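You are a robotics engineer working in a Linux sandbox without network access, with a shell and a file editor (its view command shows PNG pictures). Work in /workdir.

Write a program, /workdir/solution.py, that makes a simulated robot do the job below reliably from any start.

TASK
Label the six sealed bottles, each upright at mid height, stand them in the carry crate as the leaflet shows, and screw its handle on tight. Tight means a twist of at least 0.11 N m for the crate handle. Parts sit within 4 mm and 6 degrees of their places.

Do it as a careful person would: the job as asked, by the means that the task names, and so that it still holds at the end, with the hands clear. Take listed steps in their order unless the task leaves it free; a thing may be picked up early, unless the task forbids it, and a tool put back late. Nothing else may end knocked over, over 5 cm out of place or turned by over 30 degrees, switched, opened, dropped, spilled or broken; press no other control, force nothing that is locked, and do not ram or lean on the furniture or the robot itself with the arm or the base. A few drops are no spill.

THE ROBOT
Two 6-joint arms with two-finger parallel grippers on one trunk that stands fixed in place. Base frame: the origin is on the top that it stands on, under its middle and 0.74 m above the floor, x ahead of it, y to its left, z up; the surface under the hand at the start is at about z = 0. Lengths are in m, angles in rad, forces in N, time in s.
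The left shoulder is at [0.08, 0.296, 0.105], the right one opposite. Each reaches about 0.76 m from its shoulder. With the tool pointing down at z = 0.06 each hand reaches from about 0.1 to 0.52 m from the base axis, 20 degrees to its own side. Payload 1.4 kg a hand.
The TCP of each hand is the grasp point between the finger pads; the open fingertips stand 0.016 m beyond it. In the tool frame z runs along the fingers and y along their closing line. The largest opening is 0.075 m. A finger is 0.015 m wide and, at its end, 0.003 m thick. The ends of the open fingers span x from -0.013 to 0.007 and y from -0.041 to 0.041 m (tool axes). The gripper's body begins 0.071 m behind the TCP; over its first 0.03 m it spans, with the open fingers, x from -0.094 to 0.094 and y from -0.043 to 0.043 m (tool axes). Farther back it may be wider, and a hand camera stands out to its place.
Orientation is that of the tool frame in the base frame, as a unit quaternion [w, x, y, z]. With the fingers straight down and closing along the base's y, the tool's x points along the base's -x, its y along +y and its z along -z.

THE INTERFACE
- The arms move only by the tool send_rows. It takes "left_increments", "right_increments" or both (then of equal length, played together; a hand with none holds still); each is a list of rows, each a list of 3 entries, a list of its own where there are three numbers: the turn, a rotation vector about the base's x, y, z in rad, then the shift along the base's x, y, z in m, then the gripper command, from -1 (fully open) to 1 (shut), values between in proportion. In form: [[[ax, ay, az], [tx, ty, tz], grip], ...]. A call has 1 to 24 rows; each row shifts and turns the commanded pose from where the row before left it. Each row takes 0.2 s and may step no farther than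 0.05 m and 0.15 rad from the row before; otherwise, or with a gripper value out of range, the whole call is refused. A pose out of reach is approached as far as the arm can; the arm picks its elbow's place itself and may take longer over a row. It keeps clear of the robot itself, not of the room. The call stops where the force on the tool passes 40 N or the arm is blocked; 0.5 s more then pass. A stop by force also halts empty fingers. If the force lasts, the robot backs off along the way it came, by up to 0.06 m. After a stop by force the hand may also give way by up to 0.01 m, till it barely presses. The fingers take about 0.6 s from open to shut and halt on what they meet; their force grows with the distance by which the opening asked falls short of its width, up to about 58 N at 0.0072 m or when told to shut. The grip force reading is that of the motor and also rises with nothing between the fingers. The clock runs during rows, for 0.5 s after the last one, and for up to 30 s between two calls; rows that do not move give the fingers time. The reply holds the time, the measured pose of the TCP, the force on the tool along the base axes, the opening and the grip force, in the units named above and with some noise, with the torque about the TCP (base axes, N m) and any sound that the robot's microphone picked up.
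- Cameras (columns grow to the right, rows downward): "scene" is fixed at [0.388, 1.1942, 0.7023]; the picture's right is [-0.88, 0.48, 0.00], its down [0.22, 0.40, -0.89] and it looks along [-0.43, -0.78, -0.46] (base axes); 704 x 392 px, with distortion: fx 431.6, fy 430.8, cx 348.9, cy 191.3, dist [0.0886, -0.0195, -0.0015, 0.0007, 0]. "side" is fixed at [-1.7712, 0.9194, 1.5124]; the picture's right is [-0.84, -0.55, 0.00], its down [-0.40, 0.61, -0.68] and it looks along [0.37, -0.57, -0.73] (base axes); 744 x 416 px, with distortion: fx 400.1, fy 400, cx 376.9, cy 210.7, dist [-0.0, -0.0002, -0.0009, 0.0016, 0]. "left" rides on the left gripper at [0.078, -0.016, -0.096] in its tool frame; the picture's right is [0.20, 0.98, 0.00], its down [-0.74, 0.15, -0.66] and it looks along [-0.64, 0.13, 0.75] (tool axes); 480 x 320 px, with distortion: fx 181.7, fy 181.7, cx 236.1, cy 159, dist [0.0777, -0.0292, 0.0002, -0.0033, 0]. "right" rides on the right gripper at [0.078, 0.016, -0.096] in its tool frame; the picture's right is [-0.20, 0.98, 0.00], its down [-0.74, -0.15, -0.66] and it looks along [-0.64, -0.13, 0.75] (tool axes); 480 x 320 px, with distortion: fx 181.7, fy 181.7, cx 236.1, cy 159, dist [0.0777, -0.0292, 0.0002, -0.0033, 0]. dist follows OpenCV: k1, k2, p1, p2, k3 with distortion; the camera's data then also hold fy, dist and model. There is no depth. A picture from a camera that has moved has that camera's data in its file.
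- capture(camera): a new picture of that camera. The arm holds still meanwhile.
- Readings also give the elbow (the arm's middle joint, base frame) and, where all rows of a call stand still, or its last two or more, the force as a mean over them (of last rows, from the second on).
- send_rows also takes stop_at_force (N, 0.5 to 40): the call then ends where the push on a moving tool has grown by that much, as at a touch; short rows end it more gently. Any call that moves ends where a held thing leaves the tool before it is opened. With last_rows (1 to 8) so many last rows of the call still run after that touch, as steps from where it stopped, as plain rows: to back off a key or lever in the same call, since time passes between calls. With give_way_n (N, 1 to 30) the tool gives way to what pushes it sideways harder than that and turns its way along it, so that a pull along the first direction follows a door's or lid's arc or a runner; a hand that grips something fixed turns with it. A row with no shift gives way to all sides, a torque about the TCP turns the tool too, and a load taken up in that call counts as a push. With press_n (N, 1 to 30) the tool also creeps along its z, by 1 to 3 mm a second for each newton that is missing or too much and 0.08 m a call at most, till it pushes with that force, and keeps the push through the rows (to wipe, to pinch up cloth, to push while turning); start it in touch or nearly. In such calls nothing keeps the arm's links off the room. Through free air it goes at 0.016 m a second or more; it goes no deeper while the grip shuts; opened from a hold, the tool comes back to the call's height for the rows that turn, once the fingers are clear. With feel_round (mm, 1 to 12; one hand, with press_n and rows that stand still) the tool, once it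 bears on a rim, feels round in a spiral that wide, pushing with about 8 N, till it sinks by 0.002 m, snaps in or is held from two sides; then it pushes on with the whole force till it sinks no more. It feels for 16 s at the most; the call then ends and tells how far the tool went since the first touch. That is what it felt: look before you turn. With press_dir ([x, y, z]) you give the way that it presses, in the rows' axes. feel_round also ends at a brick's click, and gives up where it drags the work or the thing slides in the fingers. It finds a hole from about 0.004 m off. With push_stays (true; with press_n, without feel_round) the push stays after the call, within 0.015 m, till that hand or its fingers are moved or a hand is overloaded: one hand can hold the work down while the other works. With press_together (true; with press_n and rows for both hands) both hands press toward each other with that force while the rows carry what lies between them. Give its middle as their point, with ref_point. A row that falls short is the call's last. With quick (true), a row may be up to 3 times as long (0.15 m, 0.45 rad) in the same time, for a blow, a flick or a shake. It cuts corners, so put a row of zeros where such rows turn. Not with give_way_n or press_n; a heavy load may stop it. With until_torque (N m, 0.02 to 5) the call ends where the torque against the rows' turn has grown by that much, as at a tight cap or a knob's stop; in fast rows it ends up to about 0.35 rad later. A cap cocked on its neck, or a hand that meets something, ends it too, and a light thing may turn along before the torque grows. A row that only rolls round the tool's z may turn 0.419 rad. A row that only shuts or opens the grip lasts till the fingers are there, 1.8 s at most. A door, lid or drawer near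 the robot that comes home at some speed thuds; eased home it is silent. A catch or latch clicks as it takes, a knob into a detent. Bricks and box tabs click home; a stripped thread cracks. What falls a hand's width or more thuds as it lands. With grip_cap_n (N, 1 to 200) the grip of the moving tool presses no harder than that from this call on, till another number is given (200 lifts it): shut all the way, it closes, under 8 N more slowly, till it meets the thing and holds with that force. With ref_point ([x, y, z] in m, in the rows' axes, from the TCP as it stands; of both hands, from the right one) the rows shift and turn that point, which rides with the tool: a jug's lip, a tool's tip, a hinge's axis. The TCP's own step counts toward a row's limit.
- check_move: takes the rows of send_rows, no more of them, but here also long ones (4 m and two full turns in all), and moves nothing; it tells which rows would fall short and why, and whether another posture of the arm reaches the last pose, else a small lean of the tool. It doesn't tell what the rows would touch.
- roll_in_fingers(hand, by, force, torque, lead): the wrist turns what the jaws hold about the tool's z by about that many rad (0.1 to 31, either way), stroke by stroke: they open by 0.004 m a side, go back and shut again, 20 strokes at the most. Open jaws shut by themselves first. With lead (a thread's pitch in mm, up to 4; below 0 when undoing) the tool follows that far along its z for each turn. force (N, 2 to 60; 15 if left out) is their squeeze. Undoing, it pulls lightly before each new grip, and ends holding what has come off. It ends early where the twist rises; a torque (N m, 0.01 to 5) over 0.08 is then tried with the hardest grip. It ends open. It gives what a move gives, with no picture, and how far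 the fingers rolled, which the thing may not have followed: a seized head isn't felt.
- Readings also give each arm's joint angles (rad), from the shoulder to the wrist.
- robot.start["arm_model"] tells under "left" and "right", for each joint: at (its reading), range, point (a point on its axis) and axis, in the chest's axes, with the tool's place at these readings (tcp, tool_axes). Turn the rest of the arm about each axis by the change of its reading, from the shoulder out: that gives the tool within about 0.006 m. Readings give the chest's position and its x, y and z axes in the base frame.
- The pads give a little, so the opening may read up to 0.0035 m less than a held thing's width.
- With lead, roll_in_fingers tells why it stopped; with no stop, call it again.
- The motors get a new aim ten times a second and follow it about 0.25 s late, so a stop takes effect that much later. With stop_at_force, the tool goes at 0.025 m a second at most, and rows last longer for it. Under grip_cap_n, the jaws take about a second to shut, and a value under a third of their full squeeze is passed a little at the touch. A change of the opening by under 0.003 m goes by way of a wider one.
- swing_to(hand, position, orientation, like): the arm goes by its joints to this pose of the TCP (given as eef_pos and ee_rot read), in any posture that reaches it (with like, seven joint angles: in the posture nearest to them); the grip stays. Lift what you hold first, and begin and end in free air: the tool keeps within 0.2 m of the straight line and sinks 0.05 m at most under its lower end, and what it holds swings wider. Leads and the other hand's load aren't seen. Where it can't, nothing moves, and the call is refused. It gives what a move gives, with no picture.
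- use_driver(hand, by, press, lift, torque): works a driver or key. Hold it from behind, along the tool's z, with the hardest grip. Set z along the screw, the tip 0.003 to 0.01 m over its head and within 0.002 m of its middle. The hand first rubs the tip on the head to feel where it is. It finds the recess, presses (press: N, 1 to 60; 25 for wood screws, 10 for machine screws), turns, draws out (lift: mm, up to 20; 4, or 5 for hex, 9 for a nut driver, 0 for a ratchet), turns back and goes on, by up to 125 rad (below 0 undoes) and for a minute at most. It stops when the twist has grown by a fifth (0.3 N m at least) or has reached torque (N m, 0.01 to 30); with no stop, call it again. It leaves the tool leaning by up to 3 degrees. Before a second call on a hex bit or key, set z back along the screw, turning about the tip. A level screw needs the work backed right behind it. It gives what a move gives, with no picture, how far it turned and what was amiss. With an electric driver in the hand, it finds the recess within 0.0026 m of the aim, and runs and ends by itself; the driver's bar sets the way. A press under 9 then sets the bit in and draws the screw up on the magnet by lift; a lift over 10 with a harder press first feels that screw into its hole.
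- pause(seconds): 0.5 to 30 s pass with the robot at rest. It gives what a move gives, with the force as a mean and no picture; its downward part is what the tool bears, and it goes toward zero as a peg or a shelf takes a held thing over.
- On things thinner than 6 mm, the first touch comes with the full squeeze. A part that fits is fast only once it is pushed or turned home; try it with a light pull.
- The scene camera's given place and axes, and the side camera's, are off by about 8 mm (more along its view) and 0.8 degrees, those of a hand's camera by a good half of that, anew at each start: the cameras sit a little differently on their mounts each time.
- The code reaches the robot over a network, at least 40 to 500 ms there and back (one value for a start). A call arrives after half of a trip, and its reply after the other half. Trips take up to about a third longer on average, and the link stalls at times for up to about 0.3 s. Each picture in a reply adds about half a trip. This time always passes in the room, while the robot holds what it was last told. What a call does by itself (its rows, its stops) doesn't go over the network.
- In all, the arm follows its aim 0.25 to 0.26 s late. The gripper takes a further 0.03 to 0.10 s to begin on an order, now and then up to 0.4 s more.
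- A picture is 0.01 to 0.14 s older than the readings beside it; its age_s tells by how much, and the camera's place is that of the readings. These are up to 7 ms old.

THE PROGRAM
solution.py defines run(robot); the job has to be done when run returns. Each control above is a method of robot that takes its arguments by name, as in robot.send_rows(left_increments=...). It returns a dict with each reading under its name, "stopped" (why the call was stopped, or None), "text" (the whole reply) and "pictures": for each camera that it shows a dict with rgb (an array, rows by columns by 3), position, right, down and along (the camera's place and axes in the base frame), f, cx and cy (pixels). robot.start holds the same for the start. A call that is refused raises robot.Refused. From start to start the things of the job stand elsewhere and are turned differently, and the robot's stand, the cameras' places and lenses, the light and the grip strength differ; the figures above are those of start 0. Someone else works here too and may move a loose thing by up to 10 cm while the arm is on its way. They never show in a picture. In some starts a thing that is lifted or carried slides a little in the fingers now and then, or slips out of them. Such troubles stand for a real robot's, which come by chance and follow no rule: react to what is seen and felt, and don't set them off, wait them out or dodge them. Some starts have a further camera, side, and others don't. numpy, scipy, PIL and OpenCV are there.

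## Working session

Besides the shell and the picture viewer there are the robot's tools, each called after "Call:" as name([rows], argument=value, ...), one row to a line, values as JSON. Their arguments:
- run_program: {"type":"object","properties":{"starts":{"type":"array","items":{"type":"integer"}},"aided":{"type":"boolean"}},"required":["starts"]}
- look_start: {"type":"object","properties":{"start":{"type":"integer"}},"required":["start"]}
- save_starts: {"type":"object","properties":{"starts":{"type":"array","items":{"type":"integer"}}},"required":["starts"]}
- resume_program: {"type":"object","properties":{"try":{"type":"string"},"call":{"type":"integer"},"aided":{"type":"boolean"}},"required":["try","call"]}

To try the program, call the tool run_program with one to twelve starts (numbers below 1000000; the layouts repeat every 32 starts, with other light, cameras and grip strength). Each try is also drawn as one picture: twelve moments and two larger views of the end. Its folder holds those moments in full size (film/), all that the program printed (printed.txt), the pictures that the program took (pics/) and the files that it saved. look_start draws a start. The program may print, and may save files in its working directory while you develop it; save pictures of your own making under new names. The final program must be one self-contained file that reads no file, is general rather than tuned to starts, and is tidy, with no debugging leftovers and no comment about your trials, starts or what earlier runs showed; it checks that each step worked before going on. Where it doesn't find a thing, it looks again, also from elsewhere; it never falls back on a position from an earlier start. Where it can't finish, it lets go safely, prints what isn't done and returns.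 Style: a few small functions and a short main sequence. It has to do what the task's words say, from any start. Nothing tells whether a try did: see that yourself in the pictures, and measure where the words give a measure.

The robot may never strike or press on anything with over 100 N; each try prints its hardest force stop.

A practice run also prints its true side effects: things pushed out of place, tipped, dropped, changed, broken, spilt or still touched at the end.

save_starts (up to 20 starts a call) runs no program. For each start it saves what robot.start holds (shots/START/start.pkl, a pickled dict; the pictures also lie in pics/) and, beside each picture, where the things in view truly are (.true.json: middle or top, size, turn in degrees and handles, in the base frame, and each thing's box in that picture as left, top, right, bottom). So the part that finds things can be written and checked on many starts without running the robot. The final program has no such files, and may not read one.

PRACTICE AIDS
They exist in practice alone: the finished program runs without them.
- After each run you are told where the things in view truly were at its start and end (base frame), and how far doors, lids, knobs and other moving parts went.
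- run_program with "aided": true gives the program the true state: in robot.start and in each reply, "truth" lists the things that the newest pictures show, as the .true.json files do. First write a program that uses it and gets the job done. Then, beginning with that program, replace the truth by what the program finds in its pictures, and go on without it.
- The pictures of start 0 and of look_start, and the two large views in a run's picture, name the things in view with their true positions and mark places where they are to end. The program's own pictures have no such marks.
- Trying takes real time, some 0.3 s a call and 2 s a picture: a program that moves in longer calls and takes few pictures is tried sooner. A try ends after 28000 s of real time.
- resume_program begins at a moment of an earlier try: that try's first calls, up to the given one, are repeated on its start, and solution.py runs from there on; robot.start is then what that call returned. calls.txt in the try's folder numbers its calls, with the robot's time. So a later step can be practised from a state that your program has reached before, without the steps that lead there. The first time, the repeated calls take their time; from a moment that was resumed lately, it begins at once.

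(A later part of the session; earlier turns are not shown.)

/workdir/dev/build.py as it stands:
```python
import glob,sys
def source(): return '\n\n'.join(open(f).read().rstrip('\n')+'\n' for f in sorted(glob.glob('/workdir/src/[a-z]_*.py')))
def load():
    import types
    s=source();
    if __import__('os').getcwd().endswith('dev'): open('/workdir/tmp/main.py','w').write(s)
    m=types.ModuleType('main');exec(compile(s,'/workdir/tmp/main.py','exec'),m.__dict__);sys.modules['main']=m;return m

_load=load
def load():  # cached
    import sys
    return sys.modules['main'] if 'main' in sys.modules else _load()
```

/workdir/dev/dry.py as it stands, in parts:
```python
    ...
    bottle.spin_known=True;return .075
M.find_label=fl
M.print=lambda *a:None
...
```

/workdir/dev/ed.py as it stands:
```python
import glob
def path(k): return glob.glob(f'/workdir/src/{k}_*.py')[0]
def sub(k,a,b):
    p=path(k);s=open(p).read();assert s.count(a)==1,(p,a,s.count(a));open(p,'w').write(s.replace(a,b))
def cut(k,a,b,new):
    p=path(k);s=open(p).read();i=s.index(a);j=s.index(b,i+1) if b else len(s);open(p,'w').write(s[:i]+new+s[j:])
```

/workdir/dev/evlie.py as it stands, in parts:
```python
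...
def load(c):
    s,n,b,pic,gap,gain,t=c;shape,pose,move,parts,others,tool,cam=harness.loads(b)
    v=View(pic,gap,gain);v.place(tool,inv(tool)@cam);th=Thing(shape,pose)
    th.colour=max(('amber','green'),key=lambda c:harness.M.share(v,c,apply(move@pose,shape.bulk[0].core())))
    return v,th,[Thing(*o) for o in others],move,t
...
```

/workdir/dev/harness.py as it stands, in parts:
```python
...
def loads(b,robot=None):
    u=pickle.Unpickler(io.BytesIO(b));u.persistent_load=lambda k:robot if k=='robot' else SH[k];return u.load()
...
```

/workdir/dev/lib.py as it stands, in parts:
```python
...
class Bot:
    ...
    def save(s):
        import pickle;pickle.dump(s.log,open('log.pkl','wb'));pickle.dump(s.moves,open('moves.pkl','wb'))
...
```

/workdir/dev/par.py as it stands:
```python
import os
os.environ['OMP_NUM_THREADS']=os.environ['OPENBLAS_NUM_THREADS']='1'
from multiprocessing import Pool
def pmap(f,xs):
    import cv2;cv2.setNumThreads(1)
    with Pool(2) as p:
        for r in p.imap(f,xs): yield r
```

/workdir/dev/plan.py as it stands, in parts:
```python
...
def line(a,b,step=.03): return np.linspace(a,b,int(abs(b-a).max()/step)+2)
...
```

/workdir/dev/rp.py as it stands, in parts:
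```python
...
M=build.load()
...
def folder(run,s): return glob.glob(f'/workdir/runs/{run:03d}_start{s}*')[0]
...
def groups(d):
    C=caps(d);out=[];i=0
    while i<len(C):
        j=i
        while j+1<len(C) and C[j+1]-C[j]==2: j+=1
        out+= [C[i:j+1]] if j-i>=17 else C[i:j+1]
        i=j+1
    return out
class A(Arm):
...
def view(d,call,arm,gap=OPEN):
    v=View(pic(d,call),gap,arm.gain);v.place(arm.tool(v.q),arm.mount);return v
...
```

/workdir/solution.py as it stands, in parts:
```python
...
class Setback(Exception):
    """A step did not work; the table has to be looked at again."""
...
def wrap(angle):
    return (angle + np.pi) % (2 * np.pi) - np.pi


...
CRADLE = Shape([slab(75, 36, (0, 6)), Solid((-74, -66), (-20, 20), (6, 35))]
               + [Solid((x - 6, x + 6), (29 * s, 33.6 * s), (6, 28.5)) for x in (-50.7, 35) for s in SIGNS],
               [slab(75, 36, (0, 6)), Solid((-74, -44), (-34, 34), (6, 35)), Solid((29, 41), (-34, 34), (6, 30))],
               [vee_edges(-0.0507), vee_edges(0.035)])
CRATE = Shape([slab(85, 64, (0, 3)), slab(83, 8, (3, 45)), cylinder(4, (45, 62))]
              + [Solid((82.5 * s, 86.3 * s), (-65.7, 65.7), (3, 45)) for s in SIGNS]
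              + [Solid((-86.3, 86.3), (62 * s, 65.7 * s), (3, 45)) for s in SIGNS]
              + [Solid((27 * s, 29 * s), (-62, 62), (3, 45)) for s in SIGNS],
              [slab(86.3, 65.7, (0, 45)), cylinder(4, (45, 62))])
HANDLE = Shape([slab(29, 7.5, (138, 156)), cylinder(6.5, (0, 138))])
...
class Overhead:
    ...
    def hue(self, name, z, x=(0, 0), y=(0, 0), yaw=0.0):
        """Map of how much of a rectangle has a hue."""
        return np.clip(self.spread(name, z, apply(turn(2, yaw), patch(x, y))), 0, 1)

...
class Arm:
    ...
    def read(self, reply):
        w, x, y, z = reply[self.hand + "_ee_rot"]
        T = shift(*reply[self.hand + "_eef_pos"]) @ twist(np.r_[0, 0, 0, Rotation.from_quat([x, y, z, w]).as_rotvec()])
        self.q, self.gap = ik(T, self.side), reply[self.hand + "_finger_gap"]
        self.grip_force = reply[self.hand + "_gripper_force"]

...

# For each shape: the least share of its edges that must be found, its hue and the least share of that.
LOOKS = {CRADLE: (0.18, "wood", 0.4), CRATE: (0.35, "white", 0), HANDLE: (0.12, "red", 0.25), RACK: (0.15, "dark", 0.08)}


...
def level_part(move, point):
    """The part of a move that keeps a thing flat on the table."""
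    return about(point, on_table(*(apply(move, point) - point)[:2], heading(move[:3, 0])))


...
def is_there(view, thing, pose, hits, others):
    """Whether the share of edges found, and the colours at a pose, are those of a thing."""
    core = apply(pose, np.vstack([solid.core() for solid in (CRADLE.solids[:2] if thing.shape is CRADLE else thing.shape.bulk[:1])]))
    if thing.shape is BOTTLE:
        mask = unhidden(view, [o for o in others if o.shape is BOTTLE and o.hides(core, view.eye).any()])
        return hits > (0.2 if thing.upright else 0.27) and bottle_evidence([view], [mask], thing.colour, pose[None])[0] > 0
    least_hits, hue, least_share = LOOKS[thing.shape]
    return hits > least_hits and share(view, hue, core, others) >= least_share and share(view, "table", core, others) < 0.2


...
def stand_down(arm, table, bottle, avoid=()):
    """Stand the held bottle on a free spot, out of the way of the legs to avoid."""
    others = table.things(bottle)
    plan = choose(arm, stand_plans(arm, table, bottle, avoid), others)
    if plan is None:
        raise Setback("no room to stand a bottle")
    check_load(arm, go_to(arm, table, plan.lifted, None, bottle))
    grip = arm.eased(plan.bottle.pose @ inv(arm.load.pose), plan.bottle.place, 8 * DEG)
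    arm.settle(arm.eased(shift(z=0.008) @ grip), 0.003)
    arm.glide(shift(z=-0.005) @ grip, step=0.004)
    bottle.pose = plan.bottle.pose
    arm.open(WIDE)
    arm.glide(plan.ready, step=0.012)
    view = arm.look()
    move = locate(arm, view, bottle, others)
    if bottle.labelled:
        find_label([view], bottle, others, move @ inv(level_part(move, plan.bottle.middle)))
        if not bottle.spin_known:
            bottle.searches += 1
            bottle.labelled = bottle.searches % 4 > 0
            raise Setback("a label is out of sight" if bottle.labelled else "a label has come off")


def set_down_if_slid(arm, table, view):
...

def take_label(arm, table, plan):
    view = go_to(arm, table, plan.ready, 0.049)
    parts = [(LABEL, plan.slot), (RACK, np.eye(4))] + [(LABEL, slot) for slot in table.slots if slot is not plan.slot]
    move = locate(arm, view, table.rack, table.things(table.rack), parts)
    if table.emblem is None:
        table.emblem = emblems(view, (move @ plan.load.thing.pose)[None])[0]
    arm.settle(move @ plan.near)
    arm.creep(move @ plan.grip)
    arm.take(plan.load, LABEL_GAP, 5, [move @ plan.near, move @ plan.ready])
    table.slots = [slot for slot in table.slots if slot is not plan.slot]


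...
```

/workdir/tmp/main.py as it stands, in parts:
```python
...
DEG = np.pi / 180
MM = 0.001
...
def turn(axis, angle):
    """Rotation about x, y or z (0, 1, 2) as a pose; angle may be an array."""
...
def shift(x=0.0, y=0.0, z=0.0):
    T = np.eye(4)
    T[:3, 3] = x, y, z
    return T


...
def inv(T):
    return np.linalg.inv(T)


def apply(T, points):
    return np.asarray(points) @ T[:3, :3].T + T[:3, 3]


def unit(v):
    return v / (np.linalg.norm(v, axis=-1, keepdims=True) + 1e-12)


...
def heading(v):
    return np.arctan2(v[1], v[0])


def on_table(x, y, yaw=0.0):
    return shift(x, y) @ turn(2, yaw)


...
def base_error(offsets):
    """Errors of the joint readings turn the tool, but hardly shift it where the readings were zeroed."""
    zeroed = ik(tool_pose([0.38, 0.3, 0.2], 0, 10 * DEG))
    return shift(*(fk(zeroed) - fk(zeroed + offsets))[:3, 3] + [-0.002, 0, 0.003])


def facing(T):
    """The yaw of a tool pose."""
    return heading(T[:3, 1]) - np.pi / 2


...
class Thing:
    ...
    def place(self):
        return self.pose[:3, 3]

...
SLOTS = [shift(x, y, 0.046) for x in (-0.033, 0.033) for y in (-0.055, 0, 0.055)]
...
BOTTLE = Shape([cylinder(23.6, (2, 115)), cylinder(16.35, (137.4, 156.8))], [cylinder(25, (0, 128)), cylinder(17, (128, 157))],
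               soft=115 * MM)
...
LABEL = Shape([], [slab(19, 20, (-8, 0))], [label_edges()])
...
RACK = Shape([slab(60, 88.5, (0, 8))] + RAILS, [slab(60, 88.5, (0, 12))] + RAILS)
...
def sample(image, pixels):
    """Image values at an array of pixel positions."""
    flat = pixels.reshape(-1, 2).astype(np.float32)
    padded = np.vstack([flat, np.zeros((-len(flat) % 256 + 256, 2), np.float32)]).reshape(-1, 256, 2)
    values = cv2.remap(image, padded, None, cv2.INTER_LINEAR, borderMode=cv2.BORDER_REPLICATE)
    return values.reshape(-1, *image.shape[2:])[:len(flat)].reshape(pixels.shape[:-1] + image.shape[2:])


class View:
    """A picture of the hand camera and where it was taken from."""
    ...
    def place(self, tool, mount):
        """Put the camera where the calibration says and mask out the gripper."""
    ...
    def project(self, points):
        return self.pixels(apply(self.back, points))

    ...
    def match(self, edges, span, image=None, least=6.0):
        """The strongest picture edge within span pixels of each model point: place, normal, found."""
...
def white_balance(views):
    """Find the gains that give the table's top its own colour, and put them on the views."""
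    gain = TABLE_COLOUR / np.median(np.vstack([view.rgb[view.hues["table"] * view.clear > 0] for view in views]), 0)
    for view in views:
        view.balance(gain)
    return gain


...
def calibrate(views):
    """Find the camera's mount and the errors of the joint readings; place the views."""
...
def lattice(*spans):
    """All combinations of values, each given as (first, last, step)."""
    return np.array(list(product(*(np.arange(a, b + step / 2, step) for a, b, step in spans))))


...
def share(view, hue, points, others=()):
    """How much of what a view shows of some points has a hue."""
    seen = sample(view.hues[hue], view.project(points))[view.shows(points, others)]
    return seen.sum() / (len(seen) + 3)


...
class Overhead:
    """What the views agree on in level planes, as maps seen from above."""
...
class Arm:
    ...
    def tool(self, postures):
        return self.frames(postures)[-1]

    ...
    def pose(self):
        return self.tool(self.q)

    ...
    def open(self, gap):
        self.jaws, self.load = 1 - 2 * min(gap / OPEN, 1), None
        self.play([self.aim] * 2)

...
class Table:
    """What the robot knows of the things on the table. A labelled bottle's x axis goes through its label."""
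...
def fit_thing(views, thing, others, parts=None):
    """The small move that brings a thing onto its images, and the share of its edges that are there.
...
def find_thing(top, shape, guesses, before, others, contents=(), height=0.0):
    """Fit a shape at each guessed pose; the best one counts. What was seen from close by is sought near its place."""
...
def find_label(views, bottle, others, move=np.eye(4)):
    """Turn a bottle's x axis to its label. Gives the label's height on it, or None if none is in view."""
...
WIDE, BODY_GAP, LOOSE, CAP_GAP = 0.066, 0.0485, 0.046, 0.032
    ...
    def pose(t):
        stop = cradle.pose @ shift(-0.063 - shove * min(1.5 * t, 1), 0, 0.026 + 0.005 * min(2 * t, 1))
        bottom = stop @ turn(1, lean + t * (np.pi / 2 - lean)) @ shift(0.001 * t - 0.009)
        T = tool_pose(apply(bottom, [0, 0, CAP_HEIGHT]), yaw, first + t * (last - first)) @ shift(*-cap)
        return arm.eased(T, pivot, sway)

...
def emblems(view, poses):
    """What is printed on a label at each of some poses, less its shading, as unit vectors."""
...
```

View /workdir/tmp/b.png

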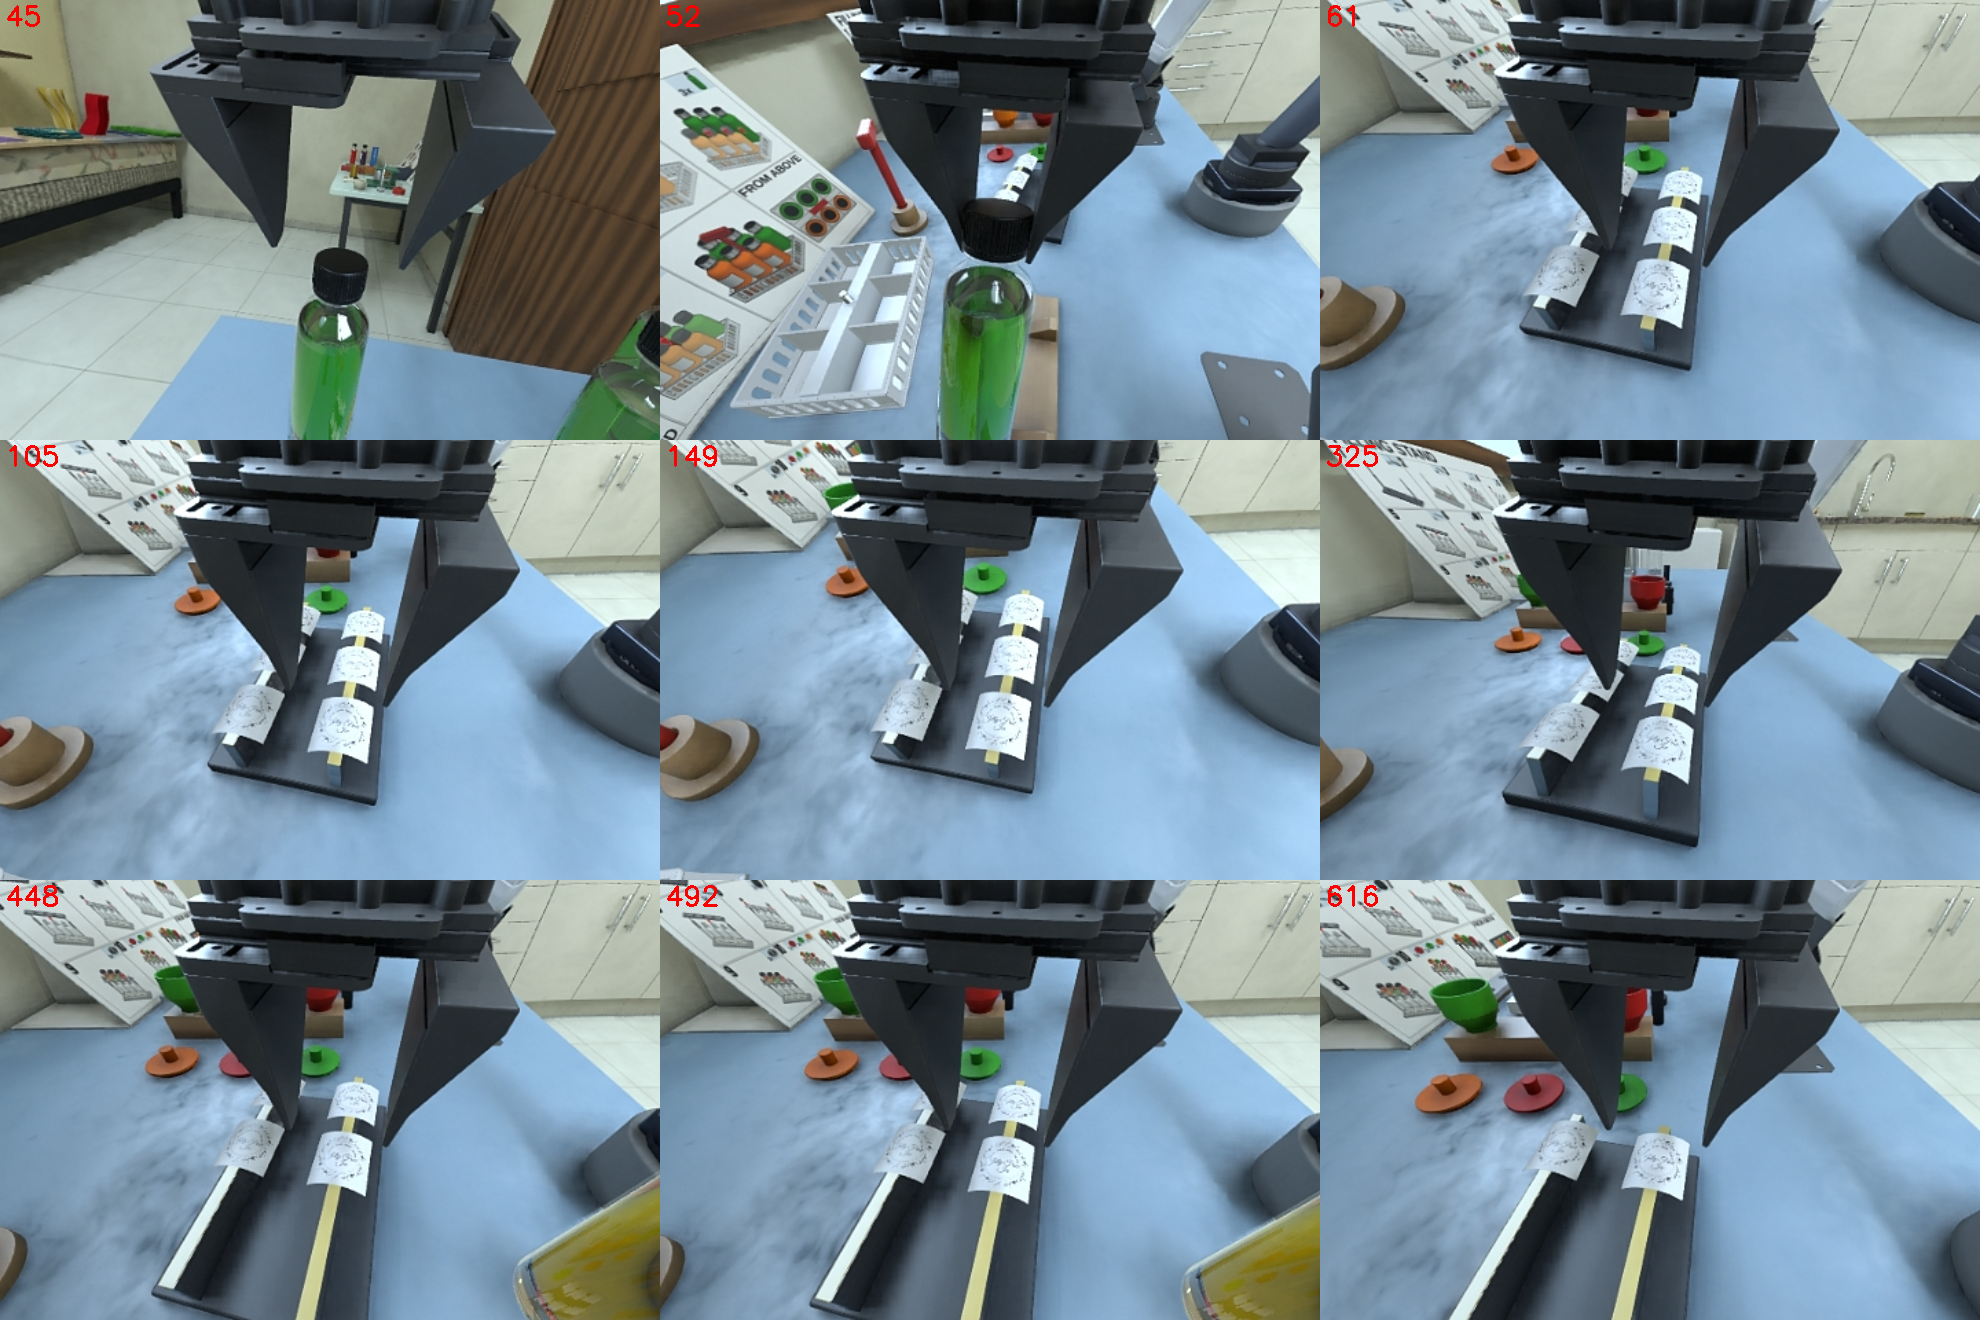

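View /workdir/tmp/a.png

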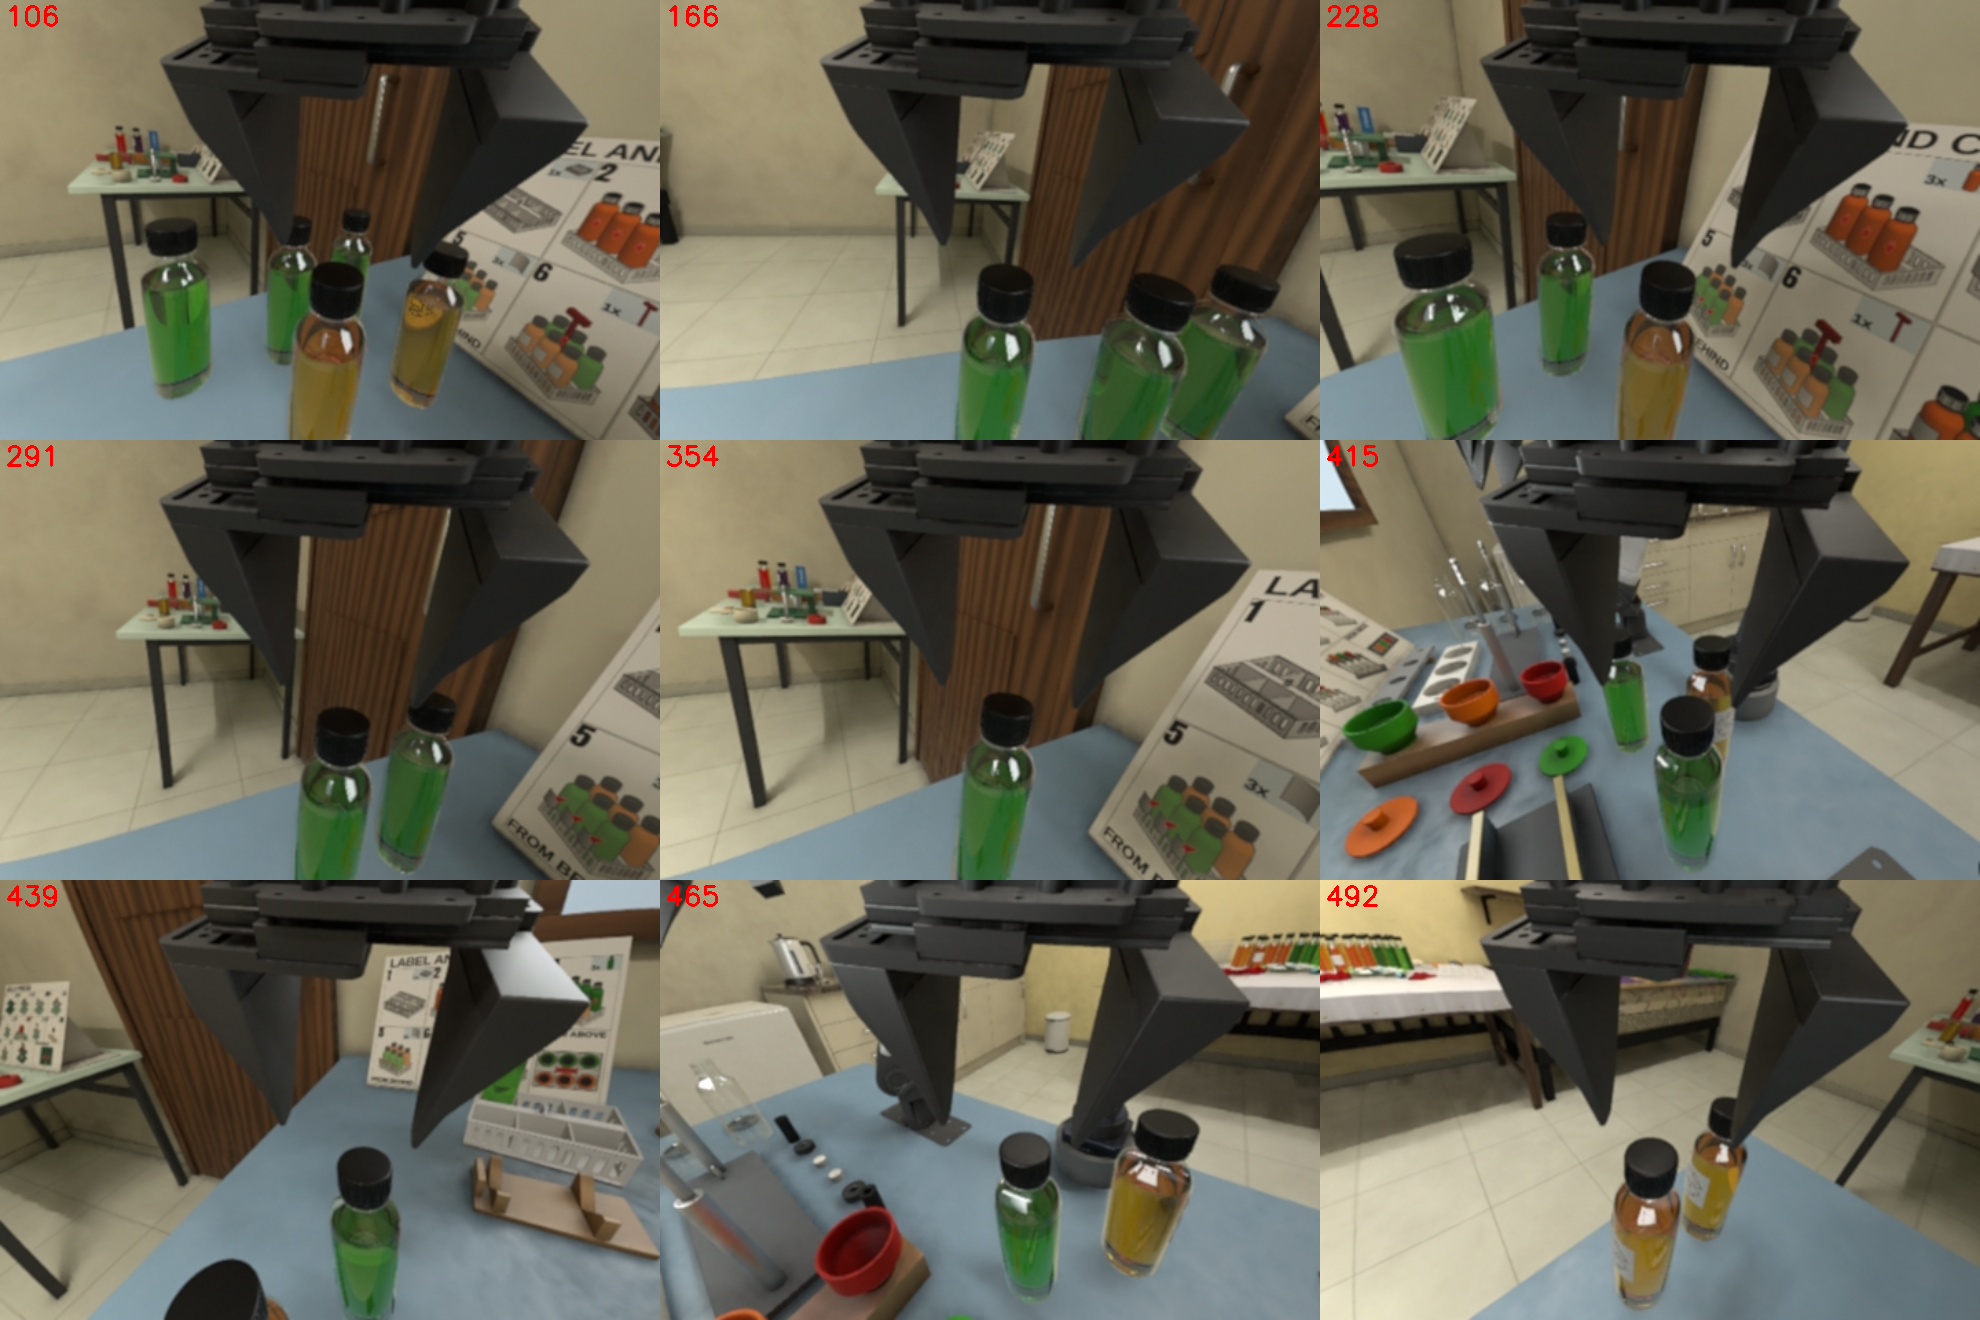

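```bash
cd /workdir/dev; cat > /tmp/r.py <<'EOF'
from rp import *
from multiprocessing import Pool
def rack():
    d=folder(53,80027);g=[g for g in groups(d) if isinstance(g,list)][1]
    arm,t=A(),Table()
    views=[view(d,c,arm) for c in g[:19]]
    arm.gain=white_balance(views);arm.offsets,arm.mount=calibrate(views);arm.base=base_error(arm.offsets)
    r=find_thing(Overhead(views),RACK,rack_guesses,Thing(RACK,on_table(.259,-.01,170*DEG)),[]);o=''
    for c in (61,105,149,325,386,448,492,554,616):
        v=view(d,c,arm,.049);move,hits=fit_thing([v],r,[],[(RACK,np.eye(4))]+[(LABEL,s) for s in SLOTS]);pose=move@r.pose
        core=apply(pose,RACK.bulk[0].core())
        o+=f'{c} hits {hits:.2f} dark {share(v,"dark",core):.2f} table {share(v,"table",core):.2f}\n'
    return o
def spin():
    d=folder(53,80025);g=[g for g in groups(d) if isinstance(g,list)][0]
    arm=A();views=[view(d,c,arm) for c in g[:19]]
    arm.gain=white_balance(views);arm.offsets,arm.mount=calibrate(views);arm.base=base_error(arm.offsets);o='';ims=[]
    for c in (103,164,225,289,351,413):
        v=view(d,c,arm,WIDE);cap=(v.tool@shift(z=.045))[:3,3];b=Thing(BOTTLE,on_table(*cap[:2]),'amber')
        move,hits=fit_thing([v],b,[]);b.pose=move@b.pose
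        h=find_label([v],b,[]);eye=apply(inv(b.pose),v.eye)
        o+=f'{c} hits {hits:.2f} h {h} eye az {heading(eye)/DEG:.0f}\n'
        sp,hs=np.meshgrid(np.arange(-90,90,.5)*DEG,np.arange(125,25,-.5)*MM)
        P=apply(b.pose,np.dstack([.0252*np.cos(sp),.0252*np.sin(sp),hs]));im=np.clip(sample(v.smooth,v.project(P))*1.3,0,255).astype(np.uint8).copy()
        for a in (-44,0,44): cv2.line(im,(180+2*a,0),(180+2*a,25),(255,0,0),1);cv2.line(im,(180+2*a,175),(180+2*a,200),(255,0,0),1)
        ims.append(np.vstack([im,cv2.resize(v.rgb[::-1,::-1][150:320,170:330],(360,382))]))
    Image.fromarray(np.hstack(ims)).save('/workdir/tmp/a.png');return o
def job(f): return globals()[f]()
with Pool(2) as P:
    for o in P.imap(job,['rack','spin']): print(o,flush=True)
EOF
time PYTHONPATH=$PYTHONPATH:. python /tmp/r.py
```

```text
61 hits 0.66 dark 0.32 table 0.35
105 hits 0.68 dark 0.30 table 0.36
149 hits 0.72 dark 0.24 table 0.39
325 hits 0.72 dark 0.44 table 0.22
386 hits 0.47 dark 0.40 table 0.20
448 hits 0.52 dark 0.31 table 0.29
492 hits 0.58 dark 0.34 table 0.23
554 hits 0.34 dark 0.36 table 0.10
616 hits 0.36 dark 0.34 table 0.26

103 hits 0.62 h None eye az 107
164 hits 0.42 h None eye az -92
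225 hits 0.54 h 0.07198167107372067 eye az -1
289 hits 0.36 h None eye az -96
351 hits 0.43 h None eye az -157
413 hits 0.45 h 0.07185126070694864 eye az -0

real	0m8.619s
user	0m14.535s
sys	0m0.432s
```

View /workdir/tmp/a.png

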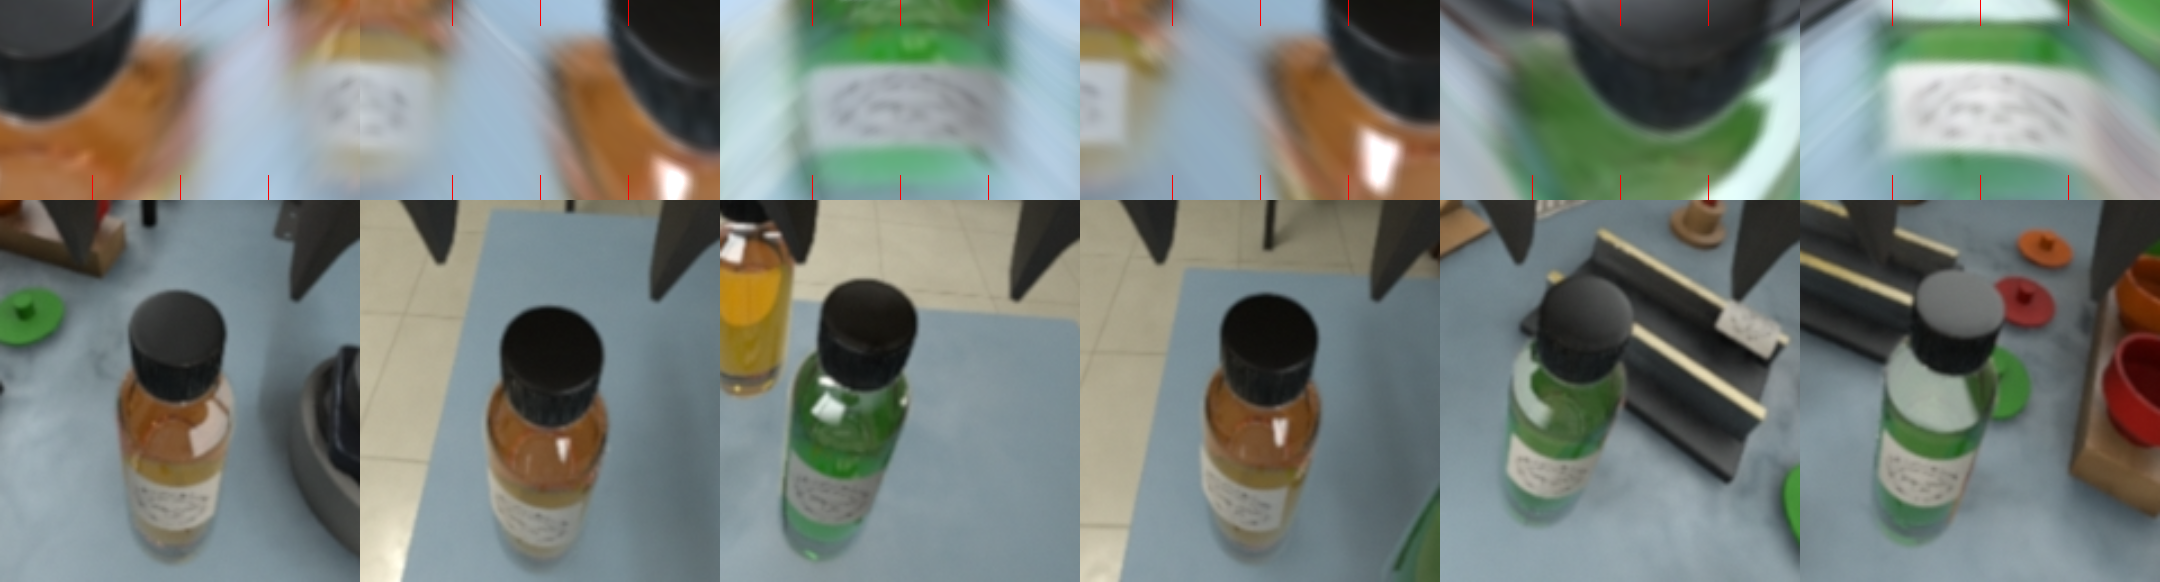

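```bash
cd /workdir/dev; cat > /tmp/r.py <<'EOF'
from rp import *
import pickle,re,harness
from multiprocessing import Pool
def by_emblem(view,pose,emblem):
    grid=lattice((-40,40,1.5),(66,86,1.5),(90,270,180))
    P=pose@turn(2,grid[:,0]*DEG)@turn(1,np.pi/2)@turn(2,grid[:,2]*DEG)
    P[:,:3,3]+=0.0252*P[:,:3,2]+np.outer(grid[:,1]*MM,pose[:3,2])
    l=emblems(view,P)@emblem;k=l.argmax();return grid[k,0],l[k]
def by_paper(view,pose):
    spins,heights=np.meshgrid(np.arange(-100,101,1)*DEG,np.arange(62,90)*MM)
    out=np.dstack([np.cos(spins),np.sin(spins),0*spins]);pts=apply(pose,.0245*out+heights[...,None]*[0,0,1])
    rgb=sample(view.smooth,view.project(pts));seen=np.clip(10*(unit(view.eye-pts)*(out@pose[:3,:3].T)).sum(2)-.3,0,1)
    warm=(rgb[...,1]-rgb[...,2])/(rgb[...,1]+1)
    prof=(seen*np.clip((.1-warm)/.08,-1,1)).mean(0)
    sc=np.convolve(prof,np.ones(95),'same')[60:141];w=np.clip(sc-sc.max()+1.5,0,None)
    return (w*np.arange(-40,41)).sum()/w.sum(),sc.max()/95
def job(d):
    S,N,_=pickle.load(open(d+'/states.pkl','rb'));arm,t=harness.loads(S[max(S)]);L=pickle.load(open(d+'/rec.pkl','rb'));F={n:b for n,k,b in N if k=='fit'};o=[];cur=''
    for l in open(d+'/log.txt'):
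        if l.startswith('['): cur=l.split()[2]
        m=re.match(r'\s+(\d+) label (\S+)',l)
        if cur=='stand_down' and m and int(m[1]) in F:
            n=int(m[1]);sh,pose,move,_,_,tool,cam=harness.loads(F[n]);r=L[n][2]
            if L[n][0]!='capture' or sh is not BOTTLE: continue
            v=View(r['pictures']['left'],WIDE,arm.gain);v.place(tool,inv(tool)@cam);P=move@pose
            T=[x for x in r['truth'] if x['name']=='sticky label' and np.linalg.norm(x['centre']-apply(P,[0,0,.076]))<.04]
            if not T: continue
            e=lambda a:((heading((P@turn(2,a*DEG))[:3,0])/DEG-T[0]['yaw']+90+90)%180-90)
            b=Thing(BOTTLE,P.copy());h=find_label([v],b,[]);old=heading((inv(P)@b.pose)[:3,0])/DEG
            a,l1=by_emblem(v,P,t.emblem);c,l2=by_paper(v,P);o.append([e(0),e(old),h is None,e(a),l1,e(c),l2])
    return np.array(o).reshape(-1,7),t.emblem
with Pool(2) as Q: R=Q.map(job,sorted(glob.glob('/workdir/runs/049_*')),1)
np.set_printoptions(precision=2)
X=np.vstack([r[0] for r in R]);print('prior old none emblem l paper l');print(X);print(np.sqrt((X**2).mean(0)),np.median(abs(X),0));print([round(float(R[0][1]@r[1]),2) for r in R])
d=folder(53,80025);g=[g for g in groups(d) if isinstance(g,list)][0]
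arm=A();views=[view(d,c,arm) for c in g[:19]]
arm.gain=white_balance(views);arm.offsets,arm.mount=calibrate(views);arm.base=base_error(arm.offsets)
for c in (103,164,225,289,351,413):
    v=view(d,c,arm,WIDE);cap=(v.tool@shift(z=.045))[:3,3];b=Thing(BOTTLE,on_table(*cap[:2],facing(v.tool)+np.pi),'amber')
    P=fit_thing([v],b,[])[0]@b.pose;print(c,np.array(by_emblem(v,P,R[0][1])),np.array(by_paper(v,P)))
EOF
time PYTHONPATH=$PYTHONPATH:. timeout 70 python /tmp/r.py
```

```text
prior old none emblem l paper l
[[  8.83   8.83   1.     1.83   0.49   1.09   0.96]
 [  0.86   6.81   0.    -0.14   0.68  -2.8    1.  ]
 [ -0.77   0.78   0.    -0.27   0.6    2.67   0.9 ]
 [  3.6    0.69   0.     1.1    0.67  -4.     0.96]
 [ -6.4   -6.4    1.     1.6    0.53 -11.17   0.96]
 [ -9.22  -2.     0.    -1.22   0.62  11.46   0.92]
 [ -8.64  -8.64   1.    -0.64   0.49  -1.44   0.99]
 [ -1.69  -1.69   1.     0.31   0.58  -3.08   0.96]
 [ -0.56   3.19   0.     1.44   0.58 -12.07   0.67]
 [ -2.48   8.79   0.     1.02   0.58  -3.51   0.9 ]
 [  1.08  -2.81   0.    -1.42   0.61  -3.06   0.93]
 [-82.   -82.     1.    86.5    0.2  -82.     0.  ]
 [  1.32  -0.31   0.    -1.18   0.52   0.42   0.95]
 [  0.45  -1.96   0.    -2.05   0.58  -4.     0.93]
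 [ -1.24  11.76   0.    -2.24   0.56  -0.34   0.97]
 [  0.01   1.36   0.     2.01   0.52   1.5    0.89]
 [ -1.9   -0.74   0.    -1.4    0.6   -0.26   0.93]
 [  9.16   9.16   1.    -0.84   0.52  -1.5    0.99]
 [ 27.    27.     1.    -1.     0.58   0.69   0.95]
 [  1.62   1.62   1.     0.62   0.42   3.98   0.82]
 [  0.55   5.32   0.    11.55   0.22   2.58   0.51]
 [  1.58   1.58   1.     0.58   0.52   6.8    0.94]
 [ -4.26   7.     0.     0.74   0.65  -6.83   0.88]
 [ -7.09   1.34   0.    -2.09   0.71  -7.59   0.99]
 [ -6.69   1.28   0.    -1.69   0.75  -4.13   0.99]
 [ -4.47  -3.16   0.    -3.97   0.67  -3.74   0.98]
 [ -6.35  -1.13   0.    -2.85   0.68  -1.44   0.91]
 [ -6.81   0.71   0.    -1.81   0.7   -4.97   0.97]
 [ 12.36  12.36   1.    32.36   0.24  12.36   0.  ]
 [ -2.49  -2.49   1.    -0.49   0.45   1.44   0.84]
 [ -2.69  -2.69   1.     2.31   0.32 -14.47   0.76]
 [ -5.47  -3.88   0.    -3.47   0.36  -2.13   0.6 ]
 [ -5.36  -5.36   1.    -1.86   0.44  11.66   0.89]
 [ -5.24  -1.32   0.    -3.24   0.48   0.85   0.85]]
[15.65 15.66  0.62 16.05  0.55 15.29  0.88] [3.93 2.75 0.   1.52 0.57 3.29 0.93]
[1.0, 0.92, 0.91, 0.92, 0.02, 0.91]
103 [8.   0.53] [3.95 0.97]
164 [-5.5   0.49] [10.29  0.95]
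225 [6.5  0.57] [7.38 0.98]
289 [-14.5   0.5] [-12.31   0.93]
351 [8.   0.43] [-2.8   0.89]
413 [3.5  0.49] [-3.35  0.91]
real	0m10.153s
user	0m14.320s
sys	0m1.140s
```

```bash
cd /workdir/dev; cat > /tmp/e1.py <<'EOF'
from ed import *
sub('f',"""# For each shape: the least share of its edges that must be found, its hue and the least share of that.
LOOKS = {CRADLE: (0.18, "wood", 0.4), CRATE: (0.35, "white", 0), HANDLE: (0.12, "red", 0.25), RACK: (0.15, "dark", 0.08)}
""","""# For each shape: the least share of its edges, its hue, the least share of that and the greatest share of the table's hue.
LOOKS = {CRADLE: (0.18, "wood", 0.4, 0.2), CRATE: (0.35, "white", 0, 0.2),
         HANDLE: (0.12, "red", 0.25, 0.2), RACK: (0.15, "dark", 0.08, 0.6)}
""")
sub('f',"least_hits, hue, least_share = LOOKS","least_hits, hue, least_share, most_bare = LOOKS")
sub('f',"""share(view, "table", core, others) < 0.2""","""share(view, "table", core, others) < most_bare""")
sub('g',"""        find_label([view], bottle, others, move @ inv(level_part(move, plan.bottle.middle)))
""","""        as_seen = move @ inv(level_part(move, plan.bottle.middle))
        find_label([view], bottle, others, as_seen)
""")
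sub('g',"""            raise Setback("a label is out of sight" if bottle.labelled else "a label has come off")
""","""            raise Setback("a label is out of sight" if bottle.labelled else "a label has come off")
        bottle.pose = bottle.pose @ turn(2, emblem_spin(view, as_seen @ bottle.pose, table.emblem))
""")
sub('h',"""def take_label(arm""",'''def emblem_spin(view, pose, emblem):
    """How far round a bottle the emblem of its label lies from its x axis; zero if the emblem doesn't show."""
    spins, heights, ways = lattice((-40, 40, 1.5), (66, 86, 1.5), (90, 270, 180)).T
    crowns = pose @ turn(2, spins * DEG) @ turn(1, np.pi / 2) @ turn(2, ways * DEG)
    crowns[:, :3, 3] += 0.0252 * crowns[:, :3, 2] + np.outer(heights * MM, pose[:3, 2])
    likeness = emblems(view, crowns) @ emblem
    spin, toward_eye = spins[likeness.argmax()] * DEG, heading(apply(inv(pose), view.eye))
    return spin if likeness.max() > 0.31 and abs(wrap(toward_eye - spin)) < 45 * DEG else 0.0


def take_label(arm''')
s=open('dry.py').read()
s=s.replace("M.find_label=fl","M.find_label=fl;M.emblem_spin=lambda *a:0.02");open('dry.py','w').write(s)
EOF
PYTHONPATH=. python /tmp/e1.py; cat > /tmp/r2.py <<'EOF'
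from rp import *
import pickle,harness
S=pickle.load(open(glob.glob('/workdir/runs/049_*')[0]+'/states.pkl','rb'))[0];e=harness.loads(S[max(S)])[1].emblem
d=folder(53,80025);g=[g for g in groups(d) if isinstance(g,list)][0]
arm=A();views=[view(d,c,arm) for c in g[:19]]
arm.gain=white_balance(views);arm.offsets,arm.mount=calibrate(views);arm.base=base_error(arm.offsets)
for c in (103,289,413):
    v=view(d,c,arm,WIDE);cap=(v.tool@shift(z=.045))[:3,3];b=Thing(BOTTLE,on_table(*cap[:2],facing(v.tool)+np.pi),'amber')
    P=fit_thing([v],b,[])[0]@b.pose;s=emblem_spin(v,P,e);print(c,s/DEG,emblem_spin(v,P@turn(2,np.pi),e),(P@turn(2,s)).shape)
r=Thing(RACK,on_table(.29,.13,-177*DEG));v=view(d,70,arm,.049);print(is_there(v,r,r.pose,.5,[]))
EOF
(PYTHONPATH=$PYTHONPATH:. python /tmp/r2.py &  python dry.py 29; wait); python -c "import build;open('../solution.py','w').write(build.source())"; cp -r ../src ../src_bak_054; python -c "import ast;ast.parse(open('../solution.py').read())"
```

```text
103 9.5 0.0 (4, 4)
289 -13.0 0.0 (4, 4)
413 5.0 0.0 (4, 4)
True
29 shoved 28 ******CCCCCCHtttttttt ok 7s
```

Call:
save_starts(starts=[80029,80030,80031,80032])

```text
shots/80029: start.pkl, pics/000_scene.true.json, pics/000_right.true.json, pics/000_left.true.json, pics/000_side.true.json
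shots/80030: start.pkl, pics/000_scene.true.json, pics/000_right.true.json, pics/000_left.true.json, pics/000_side.true.json
shots/80031: start.pkl, pics/000_scene.true.json, pics/000_right.true.json, pics/000_left.true.json, pics/000_side.true.json
shots/80032: start.pkl, pics/000_scene.true.json, pics/000_right.true.json, pics/000_left.true.json, pics/000_side.true.json
```

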